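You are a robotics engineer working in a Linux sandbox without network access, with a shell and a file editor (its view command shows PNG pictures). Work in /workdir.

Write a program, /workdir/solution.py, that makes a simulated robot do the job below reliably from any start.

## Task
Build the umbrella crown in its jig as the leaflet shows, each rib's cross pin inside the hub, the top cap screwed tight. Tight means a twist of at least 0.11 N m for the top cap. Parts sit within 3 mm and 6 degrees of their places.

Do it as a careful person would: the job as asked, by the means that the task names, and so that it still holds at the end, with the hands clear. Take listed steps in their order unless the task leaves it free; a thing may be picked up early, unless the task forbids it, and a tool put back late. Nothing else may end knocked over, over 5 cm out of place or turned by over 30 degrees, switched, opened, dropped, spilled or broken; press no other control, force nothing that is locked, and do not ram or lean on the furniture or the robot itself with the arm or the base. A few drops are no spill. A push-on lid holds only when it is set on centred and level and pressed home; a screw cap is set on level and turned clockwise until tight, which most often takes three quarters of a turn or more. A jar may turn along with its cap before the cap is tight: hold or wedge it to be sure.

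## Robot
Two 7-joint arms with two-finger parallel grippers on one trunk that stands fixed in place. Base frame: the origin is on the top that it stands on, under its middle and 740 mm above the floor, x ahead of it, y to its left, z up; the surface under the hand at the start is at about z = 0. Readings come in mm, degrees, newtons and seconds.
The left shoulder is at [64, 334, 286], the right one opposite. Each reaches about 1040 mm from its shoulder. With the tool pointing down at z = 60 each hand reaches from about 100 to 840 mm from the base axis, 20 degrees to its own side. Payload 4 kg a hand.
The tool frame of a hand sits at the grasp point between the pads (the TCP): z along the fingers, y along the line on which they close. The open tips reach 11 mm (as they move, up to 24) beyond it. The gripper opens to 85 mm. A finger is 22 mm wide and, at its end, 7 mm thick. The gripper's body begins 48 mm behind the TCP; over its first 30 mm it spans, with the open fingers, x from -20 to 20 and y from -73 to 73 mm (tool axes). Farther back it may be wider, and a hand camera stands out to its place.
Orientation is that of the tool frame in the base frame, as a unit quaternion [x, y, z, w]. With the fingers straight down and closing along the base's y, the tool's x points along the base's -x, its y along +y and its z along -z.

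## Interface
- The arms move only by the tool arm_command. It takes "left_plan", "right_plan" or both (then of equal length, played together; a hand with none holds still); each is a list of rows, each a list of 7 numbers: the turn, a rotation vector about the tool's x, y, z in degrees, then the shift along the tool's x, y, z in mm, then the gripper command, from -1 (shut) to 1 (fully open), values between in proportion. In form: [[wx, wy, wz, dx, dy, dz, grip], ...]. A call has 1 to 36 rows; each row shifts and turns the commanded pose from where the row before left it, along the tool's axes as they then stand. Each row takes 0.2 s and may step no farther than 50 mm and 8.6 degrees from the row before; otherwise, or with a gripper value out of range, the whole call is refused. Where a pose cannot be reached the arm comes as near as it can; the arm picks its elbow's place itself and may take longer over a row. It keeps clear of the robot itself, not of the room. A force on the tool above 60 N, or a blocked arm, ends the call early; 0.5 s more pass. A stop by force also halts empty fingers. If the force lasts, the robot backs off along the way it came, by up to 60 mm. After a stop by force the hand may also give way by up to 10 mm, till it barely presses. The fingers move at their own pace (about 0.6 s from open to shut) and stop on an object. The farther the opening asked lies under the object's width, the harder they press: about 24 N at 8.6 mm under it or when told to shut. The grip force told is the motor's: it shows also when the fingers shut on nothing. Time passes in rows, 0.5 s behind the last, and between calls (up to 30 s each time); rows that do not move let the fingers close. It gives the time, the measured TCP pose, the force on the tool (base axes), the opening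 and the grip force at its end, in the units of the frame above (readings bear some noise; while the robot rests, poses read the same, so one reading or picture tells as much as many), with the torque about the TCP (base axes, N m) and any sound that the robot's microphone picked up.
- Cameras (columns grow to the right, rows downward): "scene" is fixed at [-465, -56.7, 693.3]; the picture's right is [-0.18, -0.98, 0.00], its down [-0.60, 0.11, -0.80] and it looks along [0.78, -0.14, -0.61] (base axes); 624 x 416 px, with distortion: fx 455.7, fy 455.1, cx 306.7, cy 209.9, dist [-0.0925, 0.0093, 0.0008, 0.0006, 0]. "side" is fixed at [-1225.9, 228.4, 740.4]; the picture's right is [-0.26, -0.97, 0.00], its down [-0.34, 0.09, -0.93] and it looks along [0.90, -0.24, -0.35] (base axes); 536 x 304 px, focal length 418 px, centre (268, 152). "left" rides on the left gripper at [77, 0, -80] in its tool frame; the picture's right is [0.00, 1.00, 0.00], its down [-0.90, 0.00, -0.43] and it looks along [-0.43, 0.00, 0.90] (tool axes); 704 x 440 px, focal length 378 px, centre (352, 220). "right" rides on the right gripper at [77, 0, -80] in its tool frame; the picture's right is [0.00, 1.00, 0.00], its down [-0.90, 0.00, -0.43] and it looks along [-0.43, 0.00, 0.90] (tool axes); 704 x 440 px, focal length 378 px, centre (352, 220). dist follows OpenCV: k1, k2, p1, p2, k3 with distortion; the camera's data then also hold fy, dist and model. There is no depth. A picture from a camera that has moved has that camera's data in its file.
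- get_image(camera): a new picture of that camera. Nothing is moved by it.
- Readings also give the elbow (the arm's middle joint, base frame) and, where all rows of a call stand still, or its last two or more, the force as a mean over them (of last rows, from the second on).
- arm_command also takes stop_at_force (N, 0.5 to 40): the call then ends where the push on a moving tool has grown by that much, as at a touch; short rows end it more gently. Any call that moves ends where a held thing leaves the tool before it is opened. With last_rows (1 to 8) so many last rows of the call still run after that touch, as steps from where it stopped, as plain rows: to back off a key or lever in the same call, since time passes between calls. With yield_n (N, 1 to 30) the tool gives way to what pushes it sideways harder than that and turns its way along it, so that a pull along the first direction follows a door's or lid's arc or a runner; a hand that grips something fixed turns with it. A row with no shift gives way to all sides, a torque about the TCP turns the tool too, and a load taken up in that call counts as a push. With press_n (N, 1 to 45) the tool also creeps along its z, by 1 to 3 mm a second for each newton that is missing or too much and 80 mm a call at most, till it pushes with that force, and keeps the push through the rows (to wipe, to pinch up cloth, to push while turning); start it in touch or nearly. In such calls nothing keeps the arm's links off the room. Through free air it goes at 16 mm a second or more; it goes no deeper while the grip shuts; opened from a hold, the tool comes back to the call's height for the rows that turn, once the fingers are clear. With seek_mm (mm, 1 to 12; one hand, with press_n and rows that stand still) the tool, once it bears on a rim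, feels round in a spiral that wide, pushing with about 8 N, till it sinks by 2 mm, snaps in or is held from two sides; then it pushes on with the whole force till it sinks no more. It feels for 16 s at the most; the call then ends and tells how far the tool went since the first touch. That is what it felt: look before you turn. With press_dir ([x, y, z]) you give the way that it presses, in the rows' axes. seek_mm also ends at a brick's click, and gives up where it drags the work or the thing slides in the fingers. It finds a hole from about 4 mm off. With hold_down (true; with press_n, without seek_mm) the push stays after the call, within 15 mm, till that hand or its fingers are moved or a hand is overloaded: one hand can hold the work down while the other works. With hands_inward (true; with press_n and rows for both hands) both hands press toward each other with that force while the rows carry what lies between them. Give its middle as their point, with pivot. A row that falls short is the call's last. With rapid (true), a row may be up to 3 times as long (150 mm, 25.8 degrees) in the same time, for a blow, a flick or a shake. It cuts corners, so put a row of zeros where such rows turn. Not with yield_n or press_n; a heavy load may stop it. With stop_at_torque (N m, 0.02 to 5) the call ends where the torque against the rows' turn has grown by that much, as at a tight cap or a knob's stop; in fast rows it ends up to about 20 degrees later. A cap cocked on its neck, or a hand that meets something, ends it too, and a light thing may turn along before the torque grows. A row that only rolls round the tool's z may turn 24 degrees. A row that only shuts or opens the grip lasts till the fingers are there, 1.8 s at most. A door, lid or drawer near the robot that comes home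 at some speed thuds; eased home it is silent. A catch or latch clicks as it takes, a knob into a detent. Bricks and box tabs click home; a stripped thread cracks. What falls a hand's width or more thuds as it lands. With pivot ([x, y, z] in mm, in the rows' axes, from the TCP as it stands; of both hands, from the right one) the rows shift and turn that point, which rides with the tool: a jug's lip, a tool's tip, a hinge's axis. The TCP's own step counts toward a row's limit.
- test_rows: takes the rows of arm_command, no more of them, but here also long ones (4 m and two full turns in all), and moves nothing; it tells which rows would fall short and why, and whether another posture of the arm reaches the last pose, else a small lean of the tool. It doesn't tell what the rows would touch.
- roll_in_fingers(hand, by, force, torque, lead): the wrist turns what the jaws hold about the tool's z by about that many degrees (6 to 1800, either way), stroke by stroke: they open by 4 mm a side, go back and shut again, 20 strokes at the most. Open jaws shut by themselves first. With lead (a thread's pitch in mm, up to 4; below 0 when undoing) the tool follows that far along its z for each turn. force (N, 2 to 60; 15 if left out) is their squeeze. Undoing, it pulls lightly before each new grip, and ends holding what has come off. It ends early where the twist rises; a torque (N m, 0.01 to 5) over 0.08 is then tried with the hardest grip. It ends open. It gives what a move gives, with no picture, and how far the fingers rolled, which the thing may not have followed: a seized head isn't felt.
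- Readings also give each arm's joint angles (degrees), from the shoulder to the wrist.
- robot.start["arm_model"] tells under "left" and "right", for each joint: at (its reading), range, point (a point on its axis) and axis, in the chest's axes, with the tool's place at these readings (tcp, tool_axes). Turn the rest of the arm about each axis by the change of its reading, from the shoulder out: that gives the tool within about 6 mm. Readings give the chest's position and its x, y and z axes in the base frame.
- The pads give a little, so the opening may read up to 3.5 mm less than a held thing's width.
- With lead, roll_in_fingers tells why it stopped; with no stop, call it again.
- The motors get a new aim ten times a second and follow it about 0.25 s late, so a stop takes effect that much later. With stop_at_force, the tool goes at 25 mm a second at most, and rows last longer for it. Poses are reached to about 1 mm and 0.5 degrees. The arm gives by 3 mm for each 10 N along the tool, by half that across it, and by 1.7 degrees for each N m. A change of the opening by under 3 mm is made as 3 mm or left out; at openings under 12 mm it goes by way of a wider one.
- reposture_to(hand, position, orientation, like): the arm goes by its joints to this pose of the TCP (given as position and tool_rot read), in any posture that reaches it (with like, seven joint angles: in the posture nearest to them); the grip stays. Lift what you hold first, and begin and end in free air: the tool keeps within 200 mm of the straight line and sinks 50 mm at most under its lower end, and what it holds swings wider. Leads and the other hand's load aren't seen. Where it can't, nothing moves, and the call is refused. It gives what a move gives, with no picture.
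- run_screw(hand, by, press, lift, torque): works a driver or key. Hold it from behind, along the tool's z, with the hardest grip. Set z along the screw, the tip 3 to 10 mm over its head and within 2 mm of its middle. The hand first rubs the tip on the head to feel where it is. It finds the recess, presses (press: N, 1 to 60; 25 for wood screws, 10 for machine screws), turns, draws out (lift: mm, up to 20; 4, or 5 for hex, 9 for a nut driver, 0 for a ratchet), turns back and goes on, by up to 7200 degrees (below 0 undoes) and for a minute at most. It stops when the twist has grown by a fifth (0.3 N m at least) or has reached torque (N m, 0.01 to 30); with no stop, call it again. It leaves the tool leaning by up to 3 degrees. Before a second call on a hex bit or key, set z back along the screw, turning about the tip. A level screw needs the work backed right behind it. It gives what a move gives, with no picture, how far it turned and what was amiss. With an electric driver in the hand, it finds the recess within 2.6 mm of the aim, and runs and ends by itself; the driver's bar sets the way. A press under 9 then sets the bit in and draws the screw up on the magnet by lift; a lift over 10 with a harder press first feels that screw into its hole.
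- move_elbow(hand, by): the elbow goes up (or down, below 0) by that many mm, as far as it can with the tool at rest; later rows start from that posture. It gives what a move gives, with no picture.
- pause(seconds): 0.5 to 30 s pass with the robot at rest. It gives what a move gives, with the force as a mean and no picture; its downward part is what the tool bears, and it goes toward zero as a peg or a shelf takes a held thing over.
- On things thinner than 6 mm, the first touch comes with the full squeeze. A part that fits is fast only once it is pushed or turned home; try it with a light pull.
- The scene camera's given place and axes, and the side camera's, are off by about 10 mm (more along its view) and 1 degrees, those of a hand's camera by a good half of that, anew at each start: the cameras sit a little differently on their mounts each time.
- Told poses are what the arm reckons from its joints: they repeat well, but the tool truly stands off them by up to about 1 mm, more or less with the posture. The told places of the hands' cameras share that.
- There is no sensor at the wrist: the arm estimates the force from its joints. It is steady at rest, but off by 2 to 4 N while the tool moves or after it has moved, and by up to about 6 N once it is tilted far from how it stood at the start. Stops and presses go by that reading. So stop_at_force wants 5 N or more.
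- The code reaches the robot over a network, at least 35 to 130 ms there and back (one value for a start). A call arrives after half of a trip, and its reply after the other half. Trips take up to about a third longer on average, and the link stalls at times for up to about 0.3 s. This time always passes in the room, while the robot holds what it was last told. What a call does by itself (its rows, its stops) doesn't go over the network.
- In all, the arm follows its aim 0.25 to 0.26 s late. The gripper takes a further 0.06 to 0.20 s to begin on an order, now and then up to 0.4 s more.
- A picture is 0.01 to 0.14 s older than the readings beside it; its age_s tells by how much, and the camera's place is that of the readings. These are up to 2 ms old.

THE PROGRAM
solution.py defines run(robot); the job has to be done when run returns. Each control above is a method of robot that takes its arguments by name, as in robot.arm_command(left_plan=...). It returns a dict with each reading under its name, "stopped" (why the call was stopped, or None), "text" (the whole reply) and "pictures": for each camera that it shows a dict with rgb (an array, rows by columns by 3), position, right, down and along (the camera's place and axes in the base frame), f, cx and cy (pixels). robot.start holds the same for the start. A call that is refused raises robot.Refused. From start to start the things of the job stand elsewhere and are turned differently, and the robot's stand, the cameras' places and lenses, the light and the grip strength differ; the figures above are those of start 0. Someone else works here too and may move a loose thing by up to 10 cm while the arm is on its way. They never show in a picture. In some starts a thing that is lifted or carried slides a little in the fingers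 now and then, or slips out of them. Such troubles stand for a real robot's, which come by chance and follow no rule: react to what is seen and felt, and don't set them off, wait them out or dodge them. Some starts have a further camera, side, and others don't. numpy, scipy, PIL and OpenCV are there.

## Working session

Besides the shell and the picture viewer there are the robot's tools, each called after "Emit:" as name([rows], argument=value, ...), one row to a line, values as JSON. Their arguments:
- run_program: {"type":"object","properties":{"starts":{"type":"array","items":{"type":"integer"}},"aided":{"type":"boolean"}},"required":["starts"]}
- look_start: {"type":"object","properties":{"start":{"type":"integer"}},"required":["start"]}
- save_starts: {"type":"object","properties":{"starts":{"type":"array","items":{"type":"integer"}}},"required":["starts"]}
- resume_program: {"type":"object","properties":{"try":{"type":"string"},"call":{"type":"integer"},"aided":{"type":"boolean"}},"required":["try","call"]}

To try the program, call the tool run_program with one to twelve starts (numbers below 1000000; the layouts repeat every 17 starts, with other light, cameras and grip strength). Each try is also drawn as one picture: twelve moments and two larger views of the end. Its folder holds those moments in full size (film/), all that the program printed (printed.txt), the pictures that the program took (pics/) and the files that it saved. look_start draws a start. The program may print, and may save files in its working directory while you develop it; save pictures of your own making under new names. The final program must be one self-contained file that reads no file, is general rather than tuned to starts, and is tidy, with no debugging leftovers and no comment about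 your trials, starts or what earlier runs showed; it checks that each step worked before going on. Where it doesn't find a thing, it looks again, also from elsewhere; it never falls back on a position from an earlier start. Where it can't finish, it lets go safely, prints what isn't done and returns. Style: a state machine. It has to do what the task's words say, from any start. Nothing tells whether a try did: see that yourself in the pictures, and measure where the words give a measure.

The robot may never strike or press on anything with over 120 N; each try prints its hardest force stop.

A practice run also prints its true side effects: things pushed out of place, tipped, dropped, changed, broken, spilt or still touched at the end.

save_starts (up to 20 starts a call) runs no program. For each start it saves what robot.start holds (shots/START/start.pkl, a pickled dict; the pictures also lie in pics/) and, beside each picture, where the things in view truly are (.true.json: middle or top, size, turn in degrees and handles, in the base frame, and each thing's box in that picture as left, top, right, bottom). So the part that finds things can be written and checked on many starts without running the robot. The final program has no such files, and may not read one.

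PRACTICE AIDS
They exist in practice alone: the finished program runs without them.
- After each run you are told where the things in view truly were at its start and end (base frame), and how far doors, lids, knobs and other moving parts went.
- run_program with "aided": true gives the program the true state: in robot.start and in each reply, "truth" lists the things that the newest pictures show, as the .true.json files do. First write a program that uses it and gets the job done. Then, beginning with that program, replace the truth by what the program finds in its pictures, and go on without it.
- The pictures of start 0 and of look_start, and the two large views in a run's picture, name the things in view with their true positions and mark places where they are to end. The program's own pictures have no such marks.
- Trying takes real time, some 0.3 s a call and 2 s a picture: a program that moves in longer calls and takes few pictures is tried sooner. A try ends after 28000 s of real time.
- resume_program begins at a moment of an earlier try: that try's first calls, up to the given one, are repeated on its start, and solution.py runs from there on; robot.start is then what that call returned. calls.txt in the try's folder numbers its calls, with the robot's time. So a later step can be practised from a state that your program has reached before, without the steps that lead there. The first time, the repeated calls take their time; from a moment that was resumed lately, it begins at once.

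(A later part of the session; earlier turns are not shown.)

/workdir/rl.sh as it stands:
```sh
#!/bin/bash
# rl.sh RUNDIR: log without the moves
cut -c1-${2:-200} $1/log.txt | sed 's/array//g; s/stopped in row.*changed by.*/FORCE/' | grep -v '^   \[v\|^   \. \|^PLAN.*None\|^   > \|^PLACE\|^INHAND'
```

```bash
cd /workdir && ./rl.sh runs/049_start408 900 | grep SEEN; ./rl.sh runs/049_start408 200 | grep -v "WAY None" | tail -12; ls runs/049_start408/pics | head -60
```

```text
SEEN (([ 501.05, -132.24,    0.  ]), 42.0) {'stand': [([264.0, 82.0], 0.78)], 'shaft': [([264.0, 82.0], 0.78)], 'runner': [([-33.0, -322.0], 0.06)], 'spring': [([49.0, -170.0], 0.4), ([217.0, 80.0], 0.08)], 'hub': [([198.0, -73.0], 0.6)], 'rib': [([340.0, -332.0], 0.78), ([364.0, -350.0], 0.75), ([388.0, -369.0], 0.51), ([412.0, -387.0], 0.46), ([463.0, -431.0], 0.38), ([439.0, -412.0], 0.37)], 'plate': [([218.0, 197.0], 0.31)], 'washer': [([136.0, -112.0], 1.12)], 'cap': [([171.0, -5.0], 0.65), ([281.0, 80.0], 0.02)]}
STEP runner 0
PLAN False ('right', ([ -39.98, -325.45,   47.89]), 30, 36, 41.6, 99, ([-159.,   26.,    0.,  125.,    6.,   65.,    5.]))
PLAN False ('right', ([ -37.59, -333.33,   46.24]), -110, 48, 31.6, 95, ([-103.,   39.,   30.,  123.,   -0.,   67., -155.]))
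TROUBLE there is no free way for the hand
STEP runner 0
PLAN False ('right', ([ -39.98, -325.45,   47.89]), 30, 36, 41.6, 99, ([-159.,   26.,    0.,  125.,    6.,   65.,    5.]))
PLAN False ('right', ([ -38.73, -320.15,   48.29]), -15, 30, 31.6, 98, ([168.,  20.,   0., 128.,  -2.,  62.,  -2.]))
TROUBLE there is no free way for the hand
STEP runner 0
PLAN False ('right', ([ -39.98, -325.45,   47.89]), 30, 36, 41.6, 99, ([-159.,   26.,    0.,  125.,    6.,   65.,    5.]))
PLAN False ('right', ([ -39.98, -325.45,   47.89]), 30, 36, 31.6, 99, ([-159.,   26.,    0.,  125.,    6.,   65.,    5.]))
TROUBLE there is no free way for the hand
000_left.json
000_left.png
000_right.json
000_right.png
000_scene.json
000_scene.png
000_side.json
000_side.png
006_right.json
006_right.png
010_right.json
010_right.png
014_right.json
014_right.png
018_right.json
018_right.png
029_left.json
029_left.png
033_left.json
033_left.png
037_left.json
037_left.png
041_left.json
041_left.png
046_left.json
046_left.png
050_left.json
050_left.png
052_left.json
052_left.png
054_left.json
054_left.png
058_left.json
058_left.png
060_left.json
060_left.png
065_left.json
065_left.png
076_left.json
076_left.png
```

```bash
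cd /workdir && cat src/f_plan.py src/g_move.py
```

```text
# ---------------------------------------------------------------- grips and plans


@lru_cache(maxsize=None)
def hand_balls(gap):
    """Balls (x, y, z, radius) that cover the hand at an opening, in tool axes."""
    tip, y = tip_reach(gap), gap / 2
    side = [(x, y + 3.5, tip - z, 4.5) for x in (-7, 0, 7) for z in (4.5, 12, 20, 28)]
    side += [(0, y + 9, tip - 11, 8), (0, y + 9, tip - 24, 8), (0, y + 15, tip - 42, 14),
             (0, 42 + 0.3 * y, -58, 19), (0, 26, -68, 21), (84, 22, -93, 18), (-42, 12, -83, 19)]
    middle = [(0, 0, -68, 20), (0, 0, -112, 46), (55, 0, -95, 18), (84, 0, -93, 18), (0, 0, -165, 48),
              (48, 0, -168, 35), (0, 0, -230, 50), (0, 0, -305, 60)]
    return np.array(side + [(x, -y, z, r) for x, y, z, r in side] + middle, float)


@lru_cache(maxsize=None)
def finger_points(gap):
    """Points of the fingers and the palm at an opening, in tool axes."""
    ys = [side * (gap / 2 + y) for side in (1, -1) for y in (2, 6)]
    return np.array([*product((-12, 0, 12), ys, tip_reach(gap) - np.arange(0.5, 30, 2.5)), (0, 0, -46)])


def backed(tool, distance):
    """A tool pose drawn back along the fingers."""
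    return tool.shifted(-distance * tool.R[:, 2])


def along(poses, pitch):
    """Poses a pitch apart on the straight lines through some that are all turned alike."""
    return poses[:1] + [Pose(p, b.R) for a, b in zip(poses, poses[1:])
                        for p in np.linspace(a.p, b.p, int(norm(b.p - a.p) / pitch) + 2)[1:]]


# Where the fingers close on a part, how wide it is there, and how far their tips may pass that point.
Hold = namedtuple("Hold", "place width bites cost", defaults=[0])
# A straight way for a hand, the opening on it, and the joint angles with which it begins.
Plan = namedtuple("Plan", "arm way opening cost width joints", defaults=[0, None, None])

TIP_HEIGHT, CRUISE_HEIGHT, SAFE_HEIGHT, RIB_RADIUS = 130.0, 138.0, 160.0, 64.6
HANDOVER_COST = 80
FINGER_CORNERS = np.array([*product((-11, 11), (-5, 5), [24.3])])
SHUT_FINGERS = Shape(bar(-11, 11, 6, -14, 24.3, pitch=2.5), bar(-7, 7, 12, -14, 16, pitch=2.5))
FOLDS = (-15, 0, 112, 0, 83), (-2, 0, 105, 0, 77), (-25, 0, 100, 0, 105)


class Step:
    """One part of the build: where it may be gripped, and where it ends in the jig.

    seat is the height of the part's foot in the crown, entry where it meets the crown on its way
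    down, and end how far the hand takes it; it may bear that much (slack) higher. proof is the
    share of its edges that has to be seen in the crown.
    """

    def __init__(self, name, holds, seat, entry=TIP_HEIGHT, end=None, slack=2.0, sector=0, proof=0.4):
        self.name, self.kind, self.holds, self.sector, self.proof = name, KINDS[name], holds, sector, proof
        self.seat, self.entry, self.end, self.slack = seat, entry, end or seat, slack
        self.beyond = 0 if name == "runner" else max(4, slack)
        spins = [("spin", angle) for angle in {"shaft": (5, -5, *range(-10, -56, -5)), "hub": (5, -5, 0)}.get(name, ())]
        self.remedies = [("centre", 1), *[("sight", 45)] * (name == "shaft"), ("seek", 2), *spins[:2],
                         ("seek", 4), *spins[2:]]

    def goals(self, jig):
        """The poses in which the part is right in the jig."""
        if self.name == "rib":
            return [jig @ upright([0, 0, 0], 60 * self.sector) @ Pose([RIB_RADIUS, 0, self.seat])]
        return [jig @ upright([0, 0, self.seat], yaw) for yaw in range(0, 360, self.kind.period or 15)]

    def balls(self, pose):
        """Balls that outline the part at a pose."""
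        points = self.kind.bulk.points
        points = points[::len(points) // 60 + 1]
        return np.c_[pose.apply(points), np.full(len(points), 2.0)]

    def upper_side(self, part):
        """The part's pose, turned over if it is the same that way and then lies more upright."""
        return max((part @ side for side in self.kind.sides), key=lambda pose: pose.R[2, 2])

    @staticmethod
    def skew(held):
        """How far the fingers point from straight down the part, given its pose in the hand."""
        return angle_between(held.R[:, 2], -UP)

    @staticmethod
    def stands(held, width):
        """Whether a hand that holds the part so can stand it on a level."""
        balls = hand_balls(width)
        return (held.local(balls[:, :3])[:, 2] - balls[:, 3] > np.where(balls[:, 3] > 10, 4, -5)).all()

    def grips(self, part, leans, floor, tight=False):
        """Tool pose, opening, cost and width of each way to grip the part with level jaws.

        For a tight place there are more of them, with a narrow opening and nearer to the pads' edges.
        """
        axis = self.kind.axis(part)
        lying = abs(axis[2]) < 0.97
        yaws = (bearing(axis) + vec(0, 180) if lying
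                else part.yaw + np.arange(0, 360, 60 if self.name == "shaft" else 5 if tight else 15))
        spares = (6,) if tight else (11, 7) if self.name == "rib" else (16, 8)
        for side, yaw, hold in product(self.kind.sides, yaws, self.holds):
            pose = part @ side
            square = angle_about(heading(yaw + 90), pose.R[:, 2], UP)
            bites = (6.5, 3) if lying and part.tilt > 3 else hold.bites
            angles = {*leans, square} if len(leans) > 1 and abs(square) < 50 else leans
            for lean, bite, edge in product(angles, bites, (0, 1.5)[:1 + tight]):
                R, anchor = tool_down(yaw, lean), pose.apply(hold.place)
                behind = np.clip((0.3 * bite + edge) / np.tan(np.radians(max(abs(lean), 1))), 2, 18 if edge else 11)
                corner = (anchor - np.copysign(behind, lean) * heading(yaw)) * FLAT
                corner[2] = max(anchor[2] - bite, floor + 0.7)
                tool = Pose(corner - R @ vec(np.copysign(11, lean), 0, tip_reach(hold.width)), R)
                held = tool.inverse() @ pose
                if self.skew(held) > 91 and len(self.kind.sides) > 1:
                    continue
                if self.kind.shape.distance(held.local(finger_points(hold.width))).min() < 0:
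                    continue
                cost = abs(lean) / 6 + 5 * (bite != bites[0]) + 3 * edge
                if self.skew(held) < (40 if self.name == "shaft" else 5):
                    cost += hold.cost
                elif self.name != "shaft" and self.stands(held, hold.width):
                    cost += hold.cost + 12 + self.skew(held) / 8
                else:
                    cost += HANDOVER_COST + 20 - hold.cost + abs(lean) / 6
                for spare in spares:
                    yield tool, hold.width + spare, cost + 6 * (spare != spares[0]), hold.width

    def in_jaws(self, held, gap):
        """The part's pose in the hand once the jaws have shut on it and turned it square to them."""
        kind, jaws = self.kind, vec(0, 1, 0)
        axis = kind.axis(held)
        grip = held.apply(kind.middle) + axis * ((tip_reach(gap) * UP - held.apply(kind.middle)) @ axis)
        held = held.spun(grip, np.cross(axis, jaws) / norm(np.cross(axis, jaws)) * (angle_between(axis, jaws) - 90))
        if kind.length:
            axis, period = kind.axis(held), 180 if self.name == "rib" else 60
            edgewise = period / 2 * (gap > (4.7 if self.name == "rib" else 9.6))
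            held = held.spun(grip, axis * wrap(angle_about(axis, held.R[:, 1], jaws) + edgewise, period))
        return min((held.shifted(-grip * jaws) @ side for side in kind.sides), key=self.skew)


RIB_HOLDS = [Hold((x, 0, 3), 3.7, (4,), cost) for x, cost in ((-12, 0), (6, 8), (-32, 12), (26, 20), (-41, 30))]
RIB_HOLDS += [Hold((50, 0, 3), 5.6, (4,), 35)]
STEPS = [
    Step("shaft", [Hold((0, 0, 80), 9, (18, 4)), Hold((0, 0, 28), 9, (4,), 20)], 12, entry=34, slack=10),
    Step("runner", [Hold((0, 0, 28), 25.6, (6, 1.5)), Hold((0, 0, 8), 17, (4,), 20)], 34, end=39),
    Step("spring", [Hold((0, 0, 15), 14.4, (8, 3))], 66, proof=0.3),
    Step("hub", [Hold((0, 0, 15), 35.4, (6, 2)), Hold((0, 0, 5), 18, (4,), 20)], 87.3),
    *[Step("rib", RIB_HOLDS, 103, entry=113, slack=1.2, sector=sector) for sector in range(6)],
    Step("plate", [Hold((0, 0, 6), 16.8, (1.3,)), Hold((0, 0, 1.5), 33.6, (3,), 20)], 108.3, slack=1.5, proof=0.52),
    Step("washer", [Hold((0, 0, 3), 21.6, (2.1,))], 117.3),
    Step("cap", [Hold((0, 0, 10), 27.2, (6, 1))], 123.3, end=127.1)]


def best_plan(bench, options, but=None, least=1.5, allowed=None):
    """The best of the plans that has room and is in reach, with its joint angles; or None."""
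    def shunned(plan):
        end = plan.way[-1]
        fails = sum(norm(end.p - bad.p) < 40 and (end.R * bad.R).sum() > 2.8 for bad in plan.arm.failures)
        return plan._replace(cost=plan.cost + 25 * fails + bench.crowding(plan.arm.shoulder, end.p) / 4)

    best = None
    for plan in sorted(map(shunned, options), key=lambda option: option.cost):
        if best and plan.cost >= best.cost:
            break
        if not all(map(plan.arm.spans, plan.way)):
            continue
        room = bench.clearance(along(plan.way, 12), hand_balls(plan.opening), but)
        cost = plan.cost + 1.5 * max(0, 6 - room) + 5 * max(0, 1.5 - room)
        if room < least or (best and cost >= best.cost) or (allowed and not allowed(plan)):
            continue
        arm, aloft = plan.arm, plan.arm.raised(plan.way[0], max(SAFE_HEIGHT, plan.way[0].p[2]))
        joints = arm.posture(plan.way)
        if joints is not None and arm.within_limits(arm.inverse(aloft, joints)):
            cost += abs(joints[2]) / 8 + max(0, 35 - joints[3]) / 3 + max(0, 15 - joints[5])
            cost += max(0, abs(joints[6]) - 120) / 15 + abs(joints[6] - arm.joints[6]) / 50
            if not best or cost < best.cost:
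                best = plan._replace(cost=cost, joints=joints)
    return best


def climbs(arm, pose, joints):
    """For each of a row of heights: the poses that lead up to it, or as far as they can, and the joints there."""
    top = None
    for z in np.arange(SAFE_HEIGHT, 481, 25):
        poses = [pose] + [arm.raised(pose, level) for level in sorted({SAFE_HEIGHT, z}) if level > pose.p[2] + 1]
        there = arm.inverse(poses[-1], joints)
        if there is not None and (np.abs(there) < arm.limits[:, 1]).all():
            top = poses, there
        yield top


def detours(arm, bench):
    """Ways from one posture to another: directly, drawn in close to the base, or by way of the jig's side."""
    yield lambda a, b: [a, b]
    if bench:
        for fold in FOLDS:
            yield lambda a, b: [a, vec(a[0], *fold, a[6]), vec(b[0], *fold, b[6]), b]
        for base in arm.base_angle(bench.jig.p) + vec(0, -25, 25, -50, 50):
            yield lambda a, b: [a, vec(base, *a[1:]), vec(base, *b[1:]), b]


def free_way(bench, arm, goal, joints, balls, detour):
    """The poses that lead up, the joint angles to swing through, and the poses that lead down to the goal."""
    best = None
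    for level, ends in enumerate(zip(climbs(arm, arm.aim, arm.joints), climbs(arm, goal, joints))):
        if not all(ends):
            continue
        (up, a), (down, b) = ends
        stops = detour(a, b)
        swing = np.vstack([np.linspace(p, q, int(np.abs(q - p)[:6].max() / 2 + abs(q - p)[6] / 12) + 2)
                           for p, q in zip(stops, stops[1:])])
        room = 99
        if bench:
            aloft = [pose for pose in along(up, 20) + along(down, 20) if pose.p[2] > SAFE_HEIGHT - 2]
            room = min(bench.clearance([arm.forward(q)[0] for q in swing], balls),
                       bench.clearance(aloft, balls) + 12, min(map(arm.elbow_room, swing)) + 15)
        cost = level / 2 + max(0, 18 - room)
        if room > 1 and (not best or cost < best[0]):
            best = cost, (up[1:], stops[1:], down[::-1])
        if room > 18:
            break


def pushed(kind, part, spot, shift):
    """Where a part ends that is pushed along by one spot of it."""
    lever = (spot - part.apply(kind.middle)) * FLAT
    return part.spun(spot, np.degrees(np.cross(lever, shift)) / (lever @ lever + 33 ** 2)).shifted(shift)


def way_out(jig, kind, part):
    """How far a part has come along the middle of a gap between the jig's posts."""
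    points = jig.local(part.apply(kind.middle) + np.outer([0, -1, 1], kind.length * kind.axis(part)))
    gaps = [points @ heading(yaw) - 0.7 * abs(points @ heading(yaw + 90)) for yaw in range(30, 360, 60)]
    return max(middle + max(ends) for middle, *ends in gaps) / 2


def behind(points, tool, way):
    """The tool's pose drawn back against a way till the shut fingers are clear of the points."""
    steps = np.arange(0, 45, 1.5)
    room = SHUT_FINGERS.distance(tool.local(points + steps[:, None, None] * way).reshape(-1, 3))
    return tool.shifted(-(steps[room.reshape(len(steps), -1).min(1) < 0].max(initial=0) + 3) * way)


def plan_rake(bench, arms, step, part):
    """A way to set the shut fingers' tips down behind a part and push it toward the jig's edge; or None."""
    kind, jig, options = step.kind, bench.jig, []
    outline, axis = part.apply(kind.shape.points), kind.axis(part)
    for offset in (-48, -24, 0, 24, 48) if kind.length else (0,):
        spot, tools = (part.apply(kind.middle) + offset * axis) * FLAT + (Jig.FLOOR + 1.2) * UP, []
        near = outline[norm(outline - spot) < 40]
        for yaw, lean, roll in product(range(0, 360, 10), (10, 25, 38, 50, 60), (0, 90, 180, 270)):
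            R = tool_down(yaw, lean) @ turn_z(roll)
            corners = FINGER_CORNERS @ R.T
            tool = Pose(spot - corners[np.argsort(corners[:, 2])[:2]].mean(0), R)
            if (lean < 20 or (spot - jig.p) @ heading(yaw) < 0) and bench.clearance([tool], hand_balls(0), part.p) > -5:
                tools.append(tool)
        for way in map(heading, range(0, 360, 20)):
            starts = []
            for length in (18, 36, 60) if not kind.length or abs(way @ axis) < 0.77 else ():
                places = [pushed(kind, part, spot, share * length * way) for share in (0.3, 0.6, 1)]
                gain = way_out(jig, kind, places[-1]) - way_out(jig, kind, part)
                if (gain < 6 or norm((places[-1].apply(kind.middle) - jig.p)[:2]) > Jig.RADIUS - 6
                        or bench.clearance(places, step.balls(Pose()) * [1, 1, 1, 0], part.p) < -1):
                    continue
                starts = starts or [behind(near[::len(near) // 80 + 1], tool, way) for tool in tools]
                for start, arm in product(starts, arms):
                    end = start.shifted((length + 3) * way)
                    poses = [backed(start, 120), start, end, backed(end, 120)]
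                    options.append(Plan(arm, poses, 0, start.tilt / 6 - gain))
    return best_plan(bench, options, part.p, -3)


def plan_handover(bench, step, giver, held, taker, spots):
    """Plans for both hands by which the other one takes the part from above; or None for both."""
    own, pairs = hand_balls(round(giver.gap)), []
    for side in step.kind.sides:
        for tool, opening, cost, width in step.grips(Pose(), [0], -np.inf):
            tool, other = held @ side @ tool, hand_balls(opening)
            centres = np.array([pose.apply(other[:, :3]) for pose in along([backed(tool, 70), tool], 5)])
            room = (norm(centres[:, :, None] - own[:, :3]) - other[:, 3:] - own[:, 3]).min()
            if room > 1.5:
                pairs.append((cost - 3 * min(room, 12), tool, opening, width))
    middle, across = held.apply(step.kind.middle), unit(giver.shoulder - taker.shoulder)
    for _, tool, opening, width in sorted(pairs, key=lambda pair: pair[0])[:3]:
        apart = unit(tool.R[:, 2] - UP)
        level = turn(unit(np.cross(apart, across)) * angle_between(apart, across))
        for z, spot in product((170, 260), spots):
            options = []
            for yaw, roll in product((0, -25, 25), range(0, 360, 30)):
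                giving = Pose(spot + z * UP, turn_z(yaw) @ turn(roll * across) @ level) @ Pose(-middle)
                taking = giving @ tool
                if max(giving.R[2, 2], taking.R[2, 2]) < 0.1:
                    options.append([Plan(giver, [giving, backed(giving, 70)], round(giver.gap) + 16),
                                    Plan(taker, [backed(taking, 70), taking], opening, 0, width)])
            options = [[best_plan(bench, [plan], least=10) for plan in pair] for pair in options
                       if all(plan.arm.spans(pose) for plan in pair for pose in plan.way)]
            if any(map(all, options)):
                return min(filter(all, options), key=lambda pair: pair[0].cost + pair[1].cost)
    return None, None


# ---------------------------------------------------------------- both arms over the bench


class Hands:
    """Moves one arm at a time over the bench and keeps the other out of its way."""

    def __init__(self, robot):
        self.arms = [Arm(robot, "right"), Arm(robot, "left")]
        self.arm, self.bench = self.arms[0], None

    @property
    def other(self):
        return self.arms[self.arm is self.arms[0]]

    def go(self, *poses, **options):
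        self.insist(self.arm.move(*poses, **options))

    def insist(self, why):
        if why:
            raise Trouble(f"the {self.arm.hand} arm stopped: {why}")
        if self.arm.has_lost_load():
            raise Trouble(f"the {self.arm.hand} hand has lost its part")

    def travel(self, goal, joints=None):
        """Takes the hand up, over the things on the bench, and down to the goal."""
        arm, bench = self.arm, self.bench
        joints = arm.posture([goal]) if joints is None else joints
        if joints is None:
            raise NoWay("a place is out of reach")
        balls = np.vstack([hand_balls(round(arm.gap)), arm.load])
        for detour in detours(arm, bench):
            way = free_way(bench, arm, goal, joints, balls, detour)
            log("WAY", way and [q.round() for q in way[1]]) if not way or len(way[1]) > 1 else None
            if way:
                up, stops, down = way
                if up:
                    self.go(*up, step=45)
                with suppress(NoWay):
                    for stop in stops:
                        self.insist(arm.swing_to(down[0] if stop is stops[-1] else arm.forward(stop)[0], stop))
                    return self.go(*down[1:], rest=2)
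        raise NoWay("there is no free way for the hand")

    def park(self, arm):
        """Folds an arm up over its own base."""
        if not arm.parked:
            self.arm = arm
            joints = vec(arm.base_angle(arm.home), -2, 0, 22, 0, 113, np.clip(arm.joints[6], -90, 90))
            self.travel(arm.forward(joints)[0], joints)
            arm.parked = True

    def use(self, arm):
        """Gives the bench to one arm."""
        self.park(self.arms[arm is self.arms[0]])
        self.arm = arm
        if arm.jig is None:
            self.calibrate(self.bench.jig)

    def look_round(self, place):
        """Four views from a place high over the bench."""
        arm, views = self.arm, []
        inward = bearing(arm.shoulder - place)
        for angle in vec(135, 45, -45, -135) * np.copysign(1, arm.joints[6]):
            self.travel(Pose(place, tool_down(inward + angle)))
            views.append(arm.look())
        return views

    def look_at(self, place):
        """Up to four views of a place on the bench, from as near as there is room."""
        def reach(arm):
            return norm((place - arm.shoulder)[:2]) - 330 * (arm is self.arm) * (norm((place - arm.shoulder)[:2]) < 680)

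        self.use(min(self.arms, key=reach))
        arm, views = self.arm, []
        arm.ask_gap(85)
        for yaw in bearing(arm.shoulder - place) + vec(135, 45, -45, -135) * np.copysign(1, arm.joints[6]):
            options = []
            for z, aside, way in product((210, 260, 310, 360), (0, 50, 100, 150), range(0, 360, 45)):
                tool = arm.raised(Pose(place + 30 * heading(yaw) + aside * heading(way), tool_down(yaw)), z)
                right, down, ahead = (tool @ CAMERA).local(place)
                if (abs(right / ahead) < 0.6 and -0.45 < down / ahead < 0.2 and (aside or not way)
                        and not self.bench.screen(place[None] + 40 * UP, tool.apply(CAMERA.p))[0]):
                    options.append(Plan(arm, [tool], 85, z / 4 + aside / 3))
            plan = best_plan(self.bench, options, least=15)
            if plan:
                with suppress(NoWay):
                    self.travel(plan.way[0], plan.joints)
                    views.append(arm.look())
        return views

    def calibrate(self, near):
        """Learns how the camera sits and where this arm finds the jig; returns the views."""
        arm, views = self.arm, []
        inward, place = bearing(arm.shoulder - near.p), near.p + 185 * UP
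        side = np.copysign(1, arm.joints[6])
        arm.ask_gap(85)
        self.travel(Pose(place + (0 if self.bench else 200) * UP, tool_down(inward + 90 * side)))
        self.go(Pose(place, arm.aim.R), rest=2)
        views.append(arm.look())
        self.travel(Pose(place, tool_down(inward - 90 * side)))
        views.append(arm.look())
        for shift in (-45, 45):
            self.go(Pose(place + arm.aim.R @ vec(20, shift, 0), arm.aim.R), rest=2)
            views.append(arm.look())
        mount, jig = calibrate(views, near)
        log("CAL", arm.hand, mount, jig.pose.p, jig.pose.yaw, jig.support)
        if jig.support < 0.55:
            raise Trouble("the jig is not seen clearly")
        turns = round((near.yaw - jig.pose.yaw) / 60) if self.bench else 0
        arm.mount, arm.jig = mount, jig.pose @ upright([0, 0, 0], 60 * turns)
        return views
```

View /workdir/runs/049_start408/film.png

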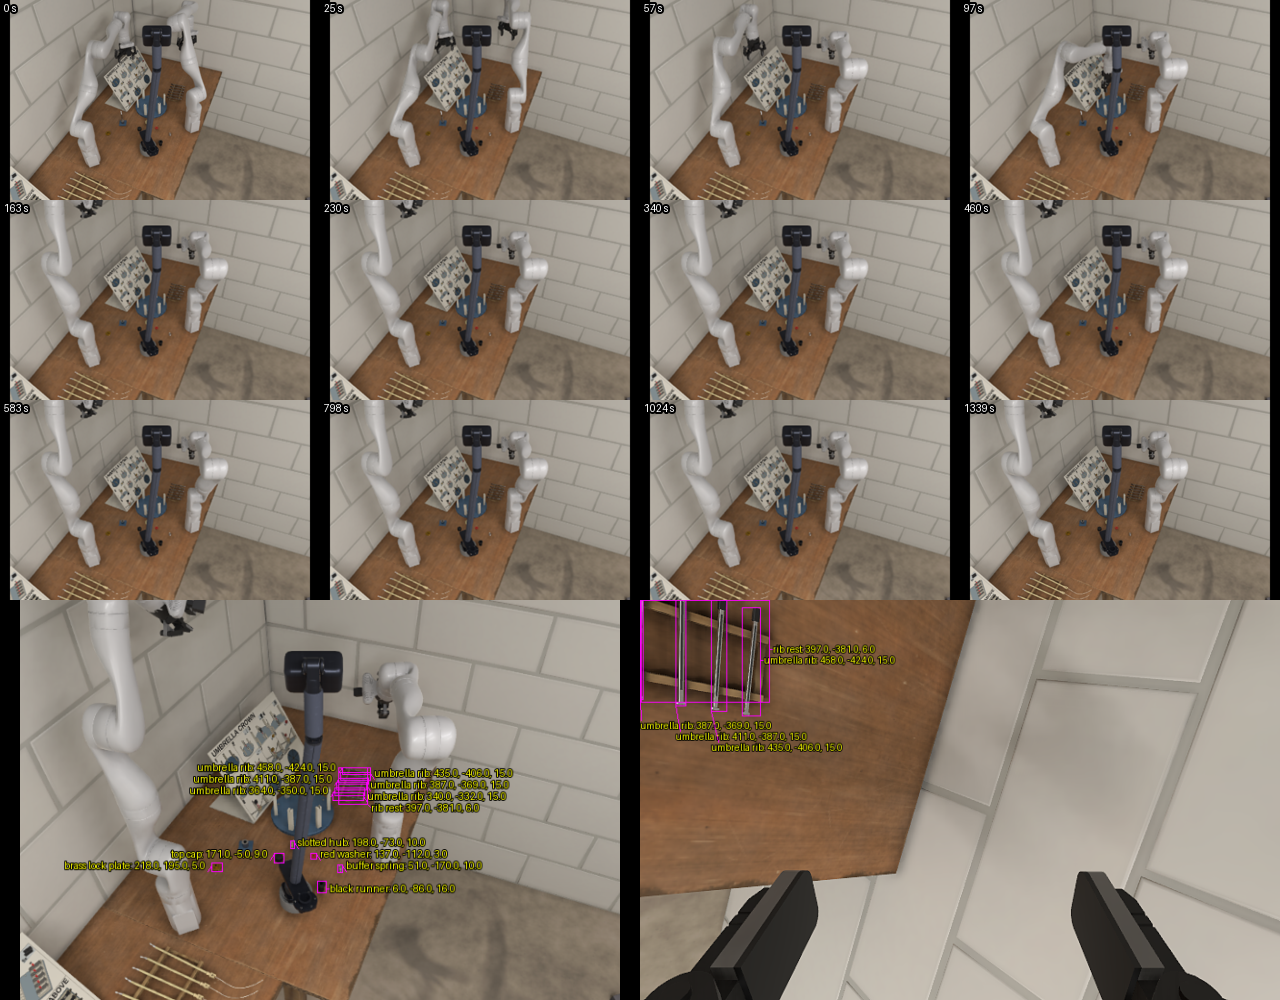

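```bash
cd /workdir && ./rl.sh runs/049_start404 230 > /tmp/l404.txt; grep -n "STEP\|TROUBLE\|RAKE\|CHECK" /tmp/l404.txt | cut -c1-170 | head -120
```

```text
3:STEP shaft 0
10:CHECK shaft [0.49 0.46 0.  ] 1.0 0.76 290
11:STEP runner 0
19:CHECK runner [-0.12 -0.35  0.  ] 0.0 0.61 180
20:STEP spring 0
29:STEP spring 0
35:TROUBLE the spring is not where it was seen
36:STEP spring 0
39:STEP spring 0
48:CHECK spring [-0.43 -1.13  0.  ] 0.0 0.43 111
49:STEP hub 0
58:CHECK hub [-0.19  0.14  0.  ] -0.1 0.53 468
59:STEP rib 0
67:CHECK rib [-0.6  -0.12  0.  ] 0.4 0.81 226
68:STEP rib 1
76:CHECK rib [ 0.14 -0.67  0.  ] 0.1 0.86 188
77:STEP rib 2
85:CHECK rib [-0.33 -0.14  0.  ] 0.1 0.78 225
86:STEP rib 3
94:CHECK rib [-0.24  0.12  0.  ] -0.2 0.93 177
95:STEP rib 4
103:CHECK rib [-0.08 -0.26  0.  ] 0.1 0.88 224
104:STEP rib 5
112:CHECK rib [0.27 0.12 0.  ] -0.0 0.75 175
113:STEP plate 0
124:CHECK plate [-0.65 -0.07  0.  ] 0.0 0.72 210
125:STEP washer 0
134:TROUBLE the right arm stopped: stopped in row 1 (right hand): the held thing left the tool; the commanded pose is now the measured one
135:STEP washer 0
136:CHECK washer [0.5  0.02 0.  ] 0.0 0.23 412
139:STEP washer 0
144:TROUBLE the fingers missed the washer
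145:STEP washer 0
147:STEP washer 0
151:TROUBLE there is no room to grip the washer
152:STEP washer 0
154:STEP washer 0
158:TROUBLE there is no room to grip the washer
159:STEP washer 0
161:STEP washer 0
165:TROUBLE there is no room to grip the washer
166:STEP washer 0
168:STEP washer 0
175:TROUBLE the fingers missed the washer
176:STEP washer 0
178:STEP washer 0
185:TROUBLE the fingers missed the washer
186:STEP washer 0
188:STEP washer 0
195:TROUBLE the fingers missed the washer
196:STEP washer 0
198:STEP washer 0
199:CHECK washer [ 0.57 -0.16  0.  ] 0.0 0.22 415
201:STEP washer 0
282:STEP washer 0
283:CHECK washer [-0.16 -0.48  0.  ] 0.0 0.2 413
285:STEP washer 0
288:STEP washer 0
```

View /workdir/runs/049_start404/film.png

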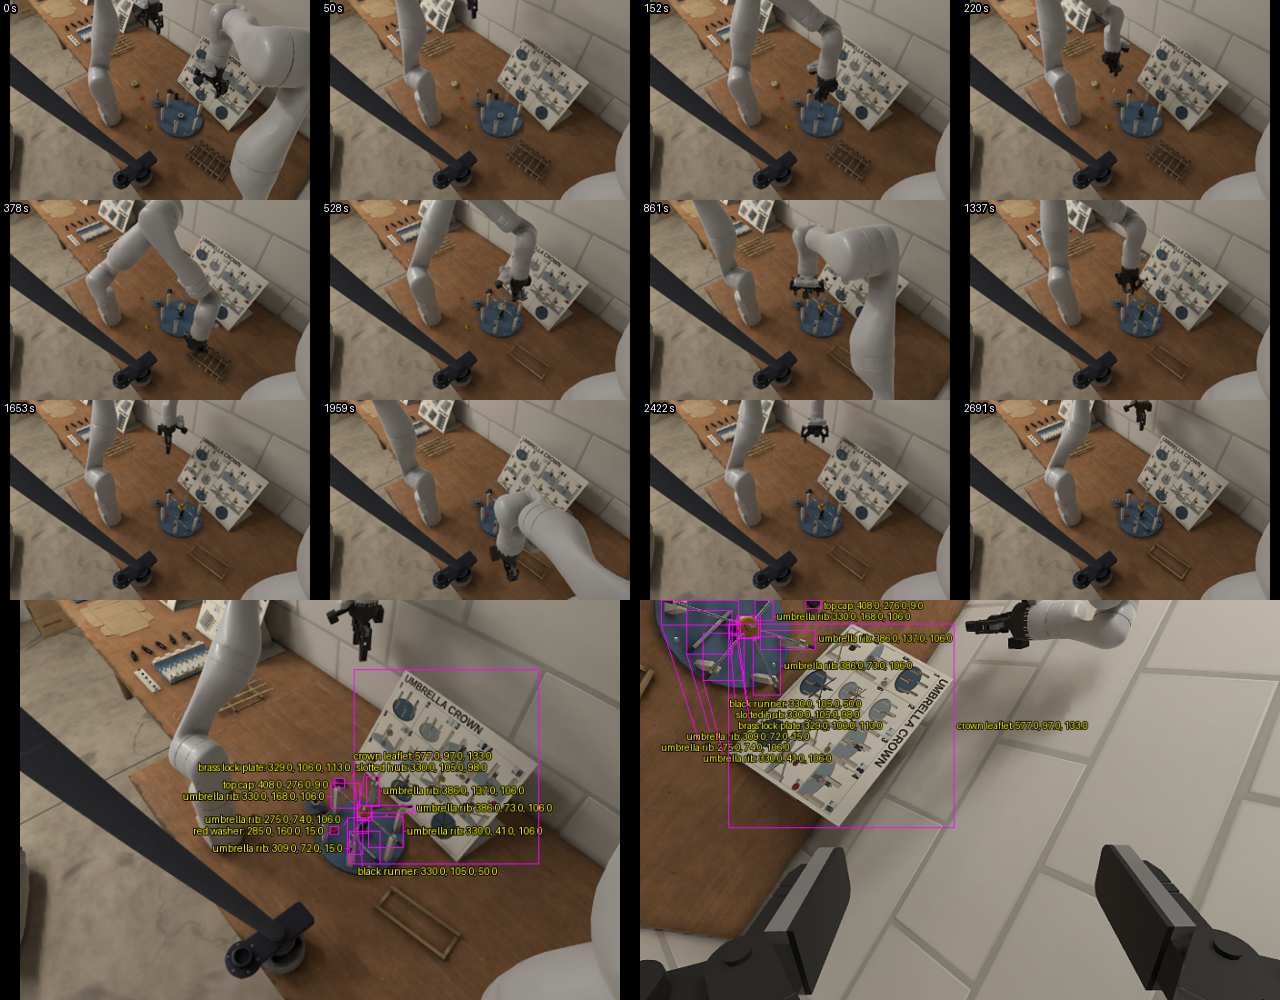

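```bash
cd /workdir && sed -n 125,205p /tmp/l404.txt; sed -n 278,330p /tmp/l404.txt | cut -c1-200
```

```text
STEP washer 0
PLAN True ('right', ([257.4 , 341.46,  25.  ]), -135, 0, 37.6, 6, ([ 73.,  67.,   0.,  28.,   0.,  86., -29.]))
PLAN False ('right', ([257.61, 341.64,  25.71]), -140, 4, 27.6, 4, ([ 75.,  61.,   0.,  40.,   2.,  76., -35.]))
REFIND [([257.4, 341.4, 0.0], 0.0, 1.72)]
PLAN True ('right', ([257.39, 341.41,  25.  ]), -150, 0, 37.6, 6, ([ 73.,  67.,   0.,  28.,   0.,  86., -44.]))
PLAN False ('right', ([257.61, 341.59,  25.71]), -140, 4, 27.6, 4, ([ 75.,  61.,   0.,  40.,   2.,  76., -35.]))
NEAR [-0.28 -0.21  0.  ] 0 0.77
GRIP 21.6 [-0.03  0.41  0.09]
HELD [-2.22 -0.   25.71] [-0.08  0.26 -0.  ] 0.61
TROUBLE the right arm stopped: stopped in row 1 (right hand): the held thing left the tool; the commanded pose is now the measured one
STEP washer 0
CHECK washer [0.5  0.02 0.  ] 0.0 0.23 412
SEARCH [330.21 105.01   0.  ] [([282.7, 183.9, 15.3], 23, 0.93, 0.83), ([329.9, 107.0, 110.5], 0, 0.34, 0.0)] 4
SEARCH [283.1  182.84   0.  ] [([283.2, 182.6, 15.8], 5, 0.87, 0.87)] 4
STEP washer 0
PLAN False ('right', ([280.51, 181.1 ,  42.09]), -156, 8, 27.6, 45, ([ 63.,  46.,   0.,  60.,  -5.,  80., -37.]))
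REFIND []
PLAN False ('right', ([280.51, 181.1 ,  42.09]), -156, 8, 27.6, 43, ([ 63.,  46.,   0.,  60.,  -5.,  80., -37.]))
GRIP 0.0 [0.49 0.3  0.51]
TROUBLE the fingers missed the washer
STEP washer 0
SEARCH [283.17 182.59   0.  ] [([284.4, 167.0, 12.0], 0, 0.85, 0.87)] 4
STEP washer 0
PLAN False ('right', ([284.59, 167.15,  37.71]), 45, 4, 27.6, 69, ([ 67.,  34.,   0.,  83.,   2.,  59., 158.]))
REFIND []
NEAR [0.35 0.19 0.  ] 0 0.58
TROUBLE there is no room to grip the washer
STEP washer 0
SEARCH [284.75 167.14   0.  ] [([284.3, 166.9, 12.0], 0, 0.91, 0.87)] 4
STEP washer 0
PLAN False ('right', ([284.26, 166.86,  37.02]), 40, 0, 27.6, 74, ([ 66.,  38.,   0.,  76.,   0.,  66., 154.]))
REFIND []
NEAR [ 0.47  0.23 -0.  ] 0 0.84
TROUBLE there is no room to grip the washer
STEP washer 0
SEARCH [284.76 167.12   0.  ] [([284.4, 166.8, 12.0], 0, 0.82, 0.87)] 4
STEP washer 0
PLAN False ('right', ([284.61, 167.03,  37.71]), 45, 4, 27.6, 73, ([ 67.,  34.,   0.,  83.,   2.,  59., 158.]))
REFIND []
NEAR [0.14 0.26 0.  ] 0 0.55
TROUBLE there is no room to grip the washer
STEP washer 0
SEARCH [284.55 167.09   0.  ] [([284.3, 166.9, 12.0], 0, 0.88, 0.87)] 4
STEP washer 0
PLAN False ('right', ([284.28, 166.91,  37.02]), 40, 0, 27.6, 74, ([ 66.,  38.,   0.,  76.,   0.,  66., 154.]))
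REFIND []
NEAR [0.49 0.16 0.  ] 0 0.82
PLAN False ('right', ([285.01, 167.29,  37.71]), 45, 4, 27.6, 67, ([ 67.,  34.,   0.,  83.,   2.,  59., 157.]))
NEAR [-0.21  0.27  0.  ] 0 0.77
GRIP 28.3 [-1.4   3.44  7.19]
TROUBLE the fingers missed the washer
STEP washer 0
SEARCH [284.6  167.36   0.  ] [([284.4, 167.0, 12.0], 0, 0.82, 0.87)] 4
STEP washer 0
PLAN False ('left', ([284.62, 167.16,  37.71]), 46, 4, 27.6, 75, ([ 42.,   6.,   0., 127.,   5.,  48.,  88.]))
REFIND []
NEAR [-0.11  0.32  0.  ] 0 0.92
PLAN False ('left', ([284.51, 167.48,  37.71]), 46, 4, 27.6, 61, ([ 42.,   6.,   0., 127.,   5.,  48.,  88.]))
NEAR [-0.19  0.15 -0.  ] 0 0.57
GRIP 28.1 [-1.92  0.27  7.19]
TROUBLE the fingers missed the washer
STEP washer 0
SEARCH [284.12 167.43   0.  ] [([284.0, 167.3, 12.0], 0, 0.78, 0.85)] 4
STEP washer 0
PLAN False ('left', ([291.93, 170.84,  37.71]), -156, 4, 27.6, 74, ([ 29.,   9.,   0., 123.,  -4.,  51., -50.]))
REFIND []
NEAR [-0.27 -0.09  0.  ] 0 0.82
PLAN False ('left', ([291.65, 170.75,  37.71]), -156, 4, 27.6, 70, ([ 29.,   9.,   0., 123.,  -4.,  51., -50.]))
NEAR [-0.13 -0.49  0.  ] 0 0.79
GRIP 0.0 [ 1.38 -0.66  3.79]
TROUBLE the fingers missed the washer
STEP washer 0
SEARCH [283.57 166.71   0.  ] [([284.6, 160.5, 12.0], 0, 0.75, 0.86)] 4
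STEP washer 0
CHECK washer [ 0.57 -0.16  0.  ] 0.0 0.22 415
SEARCH [329.74 105.29   0.  ] [([284.3, 160.5, 12.0], 0, 0.79, 0.85), ([328.2, 105.4, 105.9], 0, 0.32, 0.0)] 4
STEP washer 0
SEARCH [309.74 365.29   0.  ] [] 4
SEARCH [ 89.74 115.29   0.  ] [] 4
SEARCH [349.74 -94.71   0.  ] [([325.2, 52.1, 121.8], 83, 0.36, 0.37), ([305.2, 61.0, 112.2], 67, 0.33, 0.23), ([309.5, 41.8, 10.8], 90, 0.47, 0.0)] 4
SEARCH [149.74 -84.71   0.  ] [([235.7, 70.1, 100.6], 89, 0.32, 0.14)] 4
SEARCH [  29.74 -244.71    0.  ] [] 1
SEARCH [629.74 535.29   0.  ] [] 4
SEARCH [ 399.74 -424.71    0.  ] [] 4
SEARCH [284.25 160.47   0.  ] [([284.9, 160.2, 12.0], 0, 0.86, 0.86)] 4
STEP washer 0
CHECK washer [-0.16 -0.48  0.  ] 0.0 0.2 413
SEARCH [329.74 105.29   0.  ] [([284.9, 160.2, 12.0], 0, 0.85, 0.84), ([327.8, 106.1, 108.2], 0, 0.31, 0.0)] 4
STEP washer 0
SEARCH [329.74 355.29   0.  ] [([287.4, 196.7, 57.4], 9, 0.29, 0.35)] 4
SEARCH [119.74  45.29   0.  ] [([284.0, 160.6, 12.0], 0, 0.75, 0.66)] 4
STEP washer 0
SEARCH [ 99.74 245.29   0.  ] [([247.2, 162.9, 48.5], 10, 0.32, 0.24)] 4
SEARCH [349.74 -94.71   0.  ] [([325.4, 53.3, 120.6], 83, 0.39, 0.39), ([300.2, 63.6, 118.2], 41, 0.59, 0.0), ([309.5, 41.3, 10.8], 90, 0.55, 0.0)] 4
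SEARCH [159.74 465.29   0.  ] [] 4
SEARCH [529.74 385.29   0.  ] [] 4
SEARCH [ 149.74 -154.71    0.  ] [] 4
SEARCH [339.74 555.29   0.  ] [] 4
SEARCH [ 489.74 -244.71    0.  ] [] 4
SEARCH [ 289.74 -304.71    0.  ] [] 4
WAY None
WAY None
WAY None
WAY None
WAY None
WAY None
WAY None
WAY None
WAY None
WAY None
WAY None
WAY None
WAY None
WAY None
WAY None
WAY None
WAY None
WAY None
WAY None
WAY None
WAY None
WAY None
WAY None
WAY None
WAY None
WAY None
WAY None
WAY None
WAY None
WAY None
WAY None
WAY None
WAY None
WAY None
```

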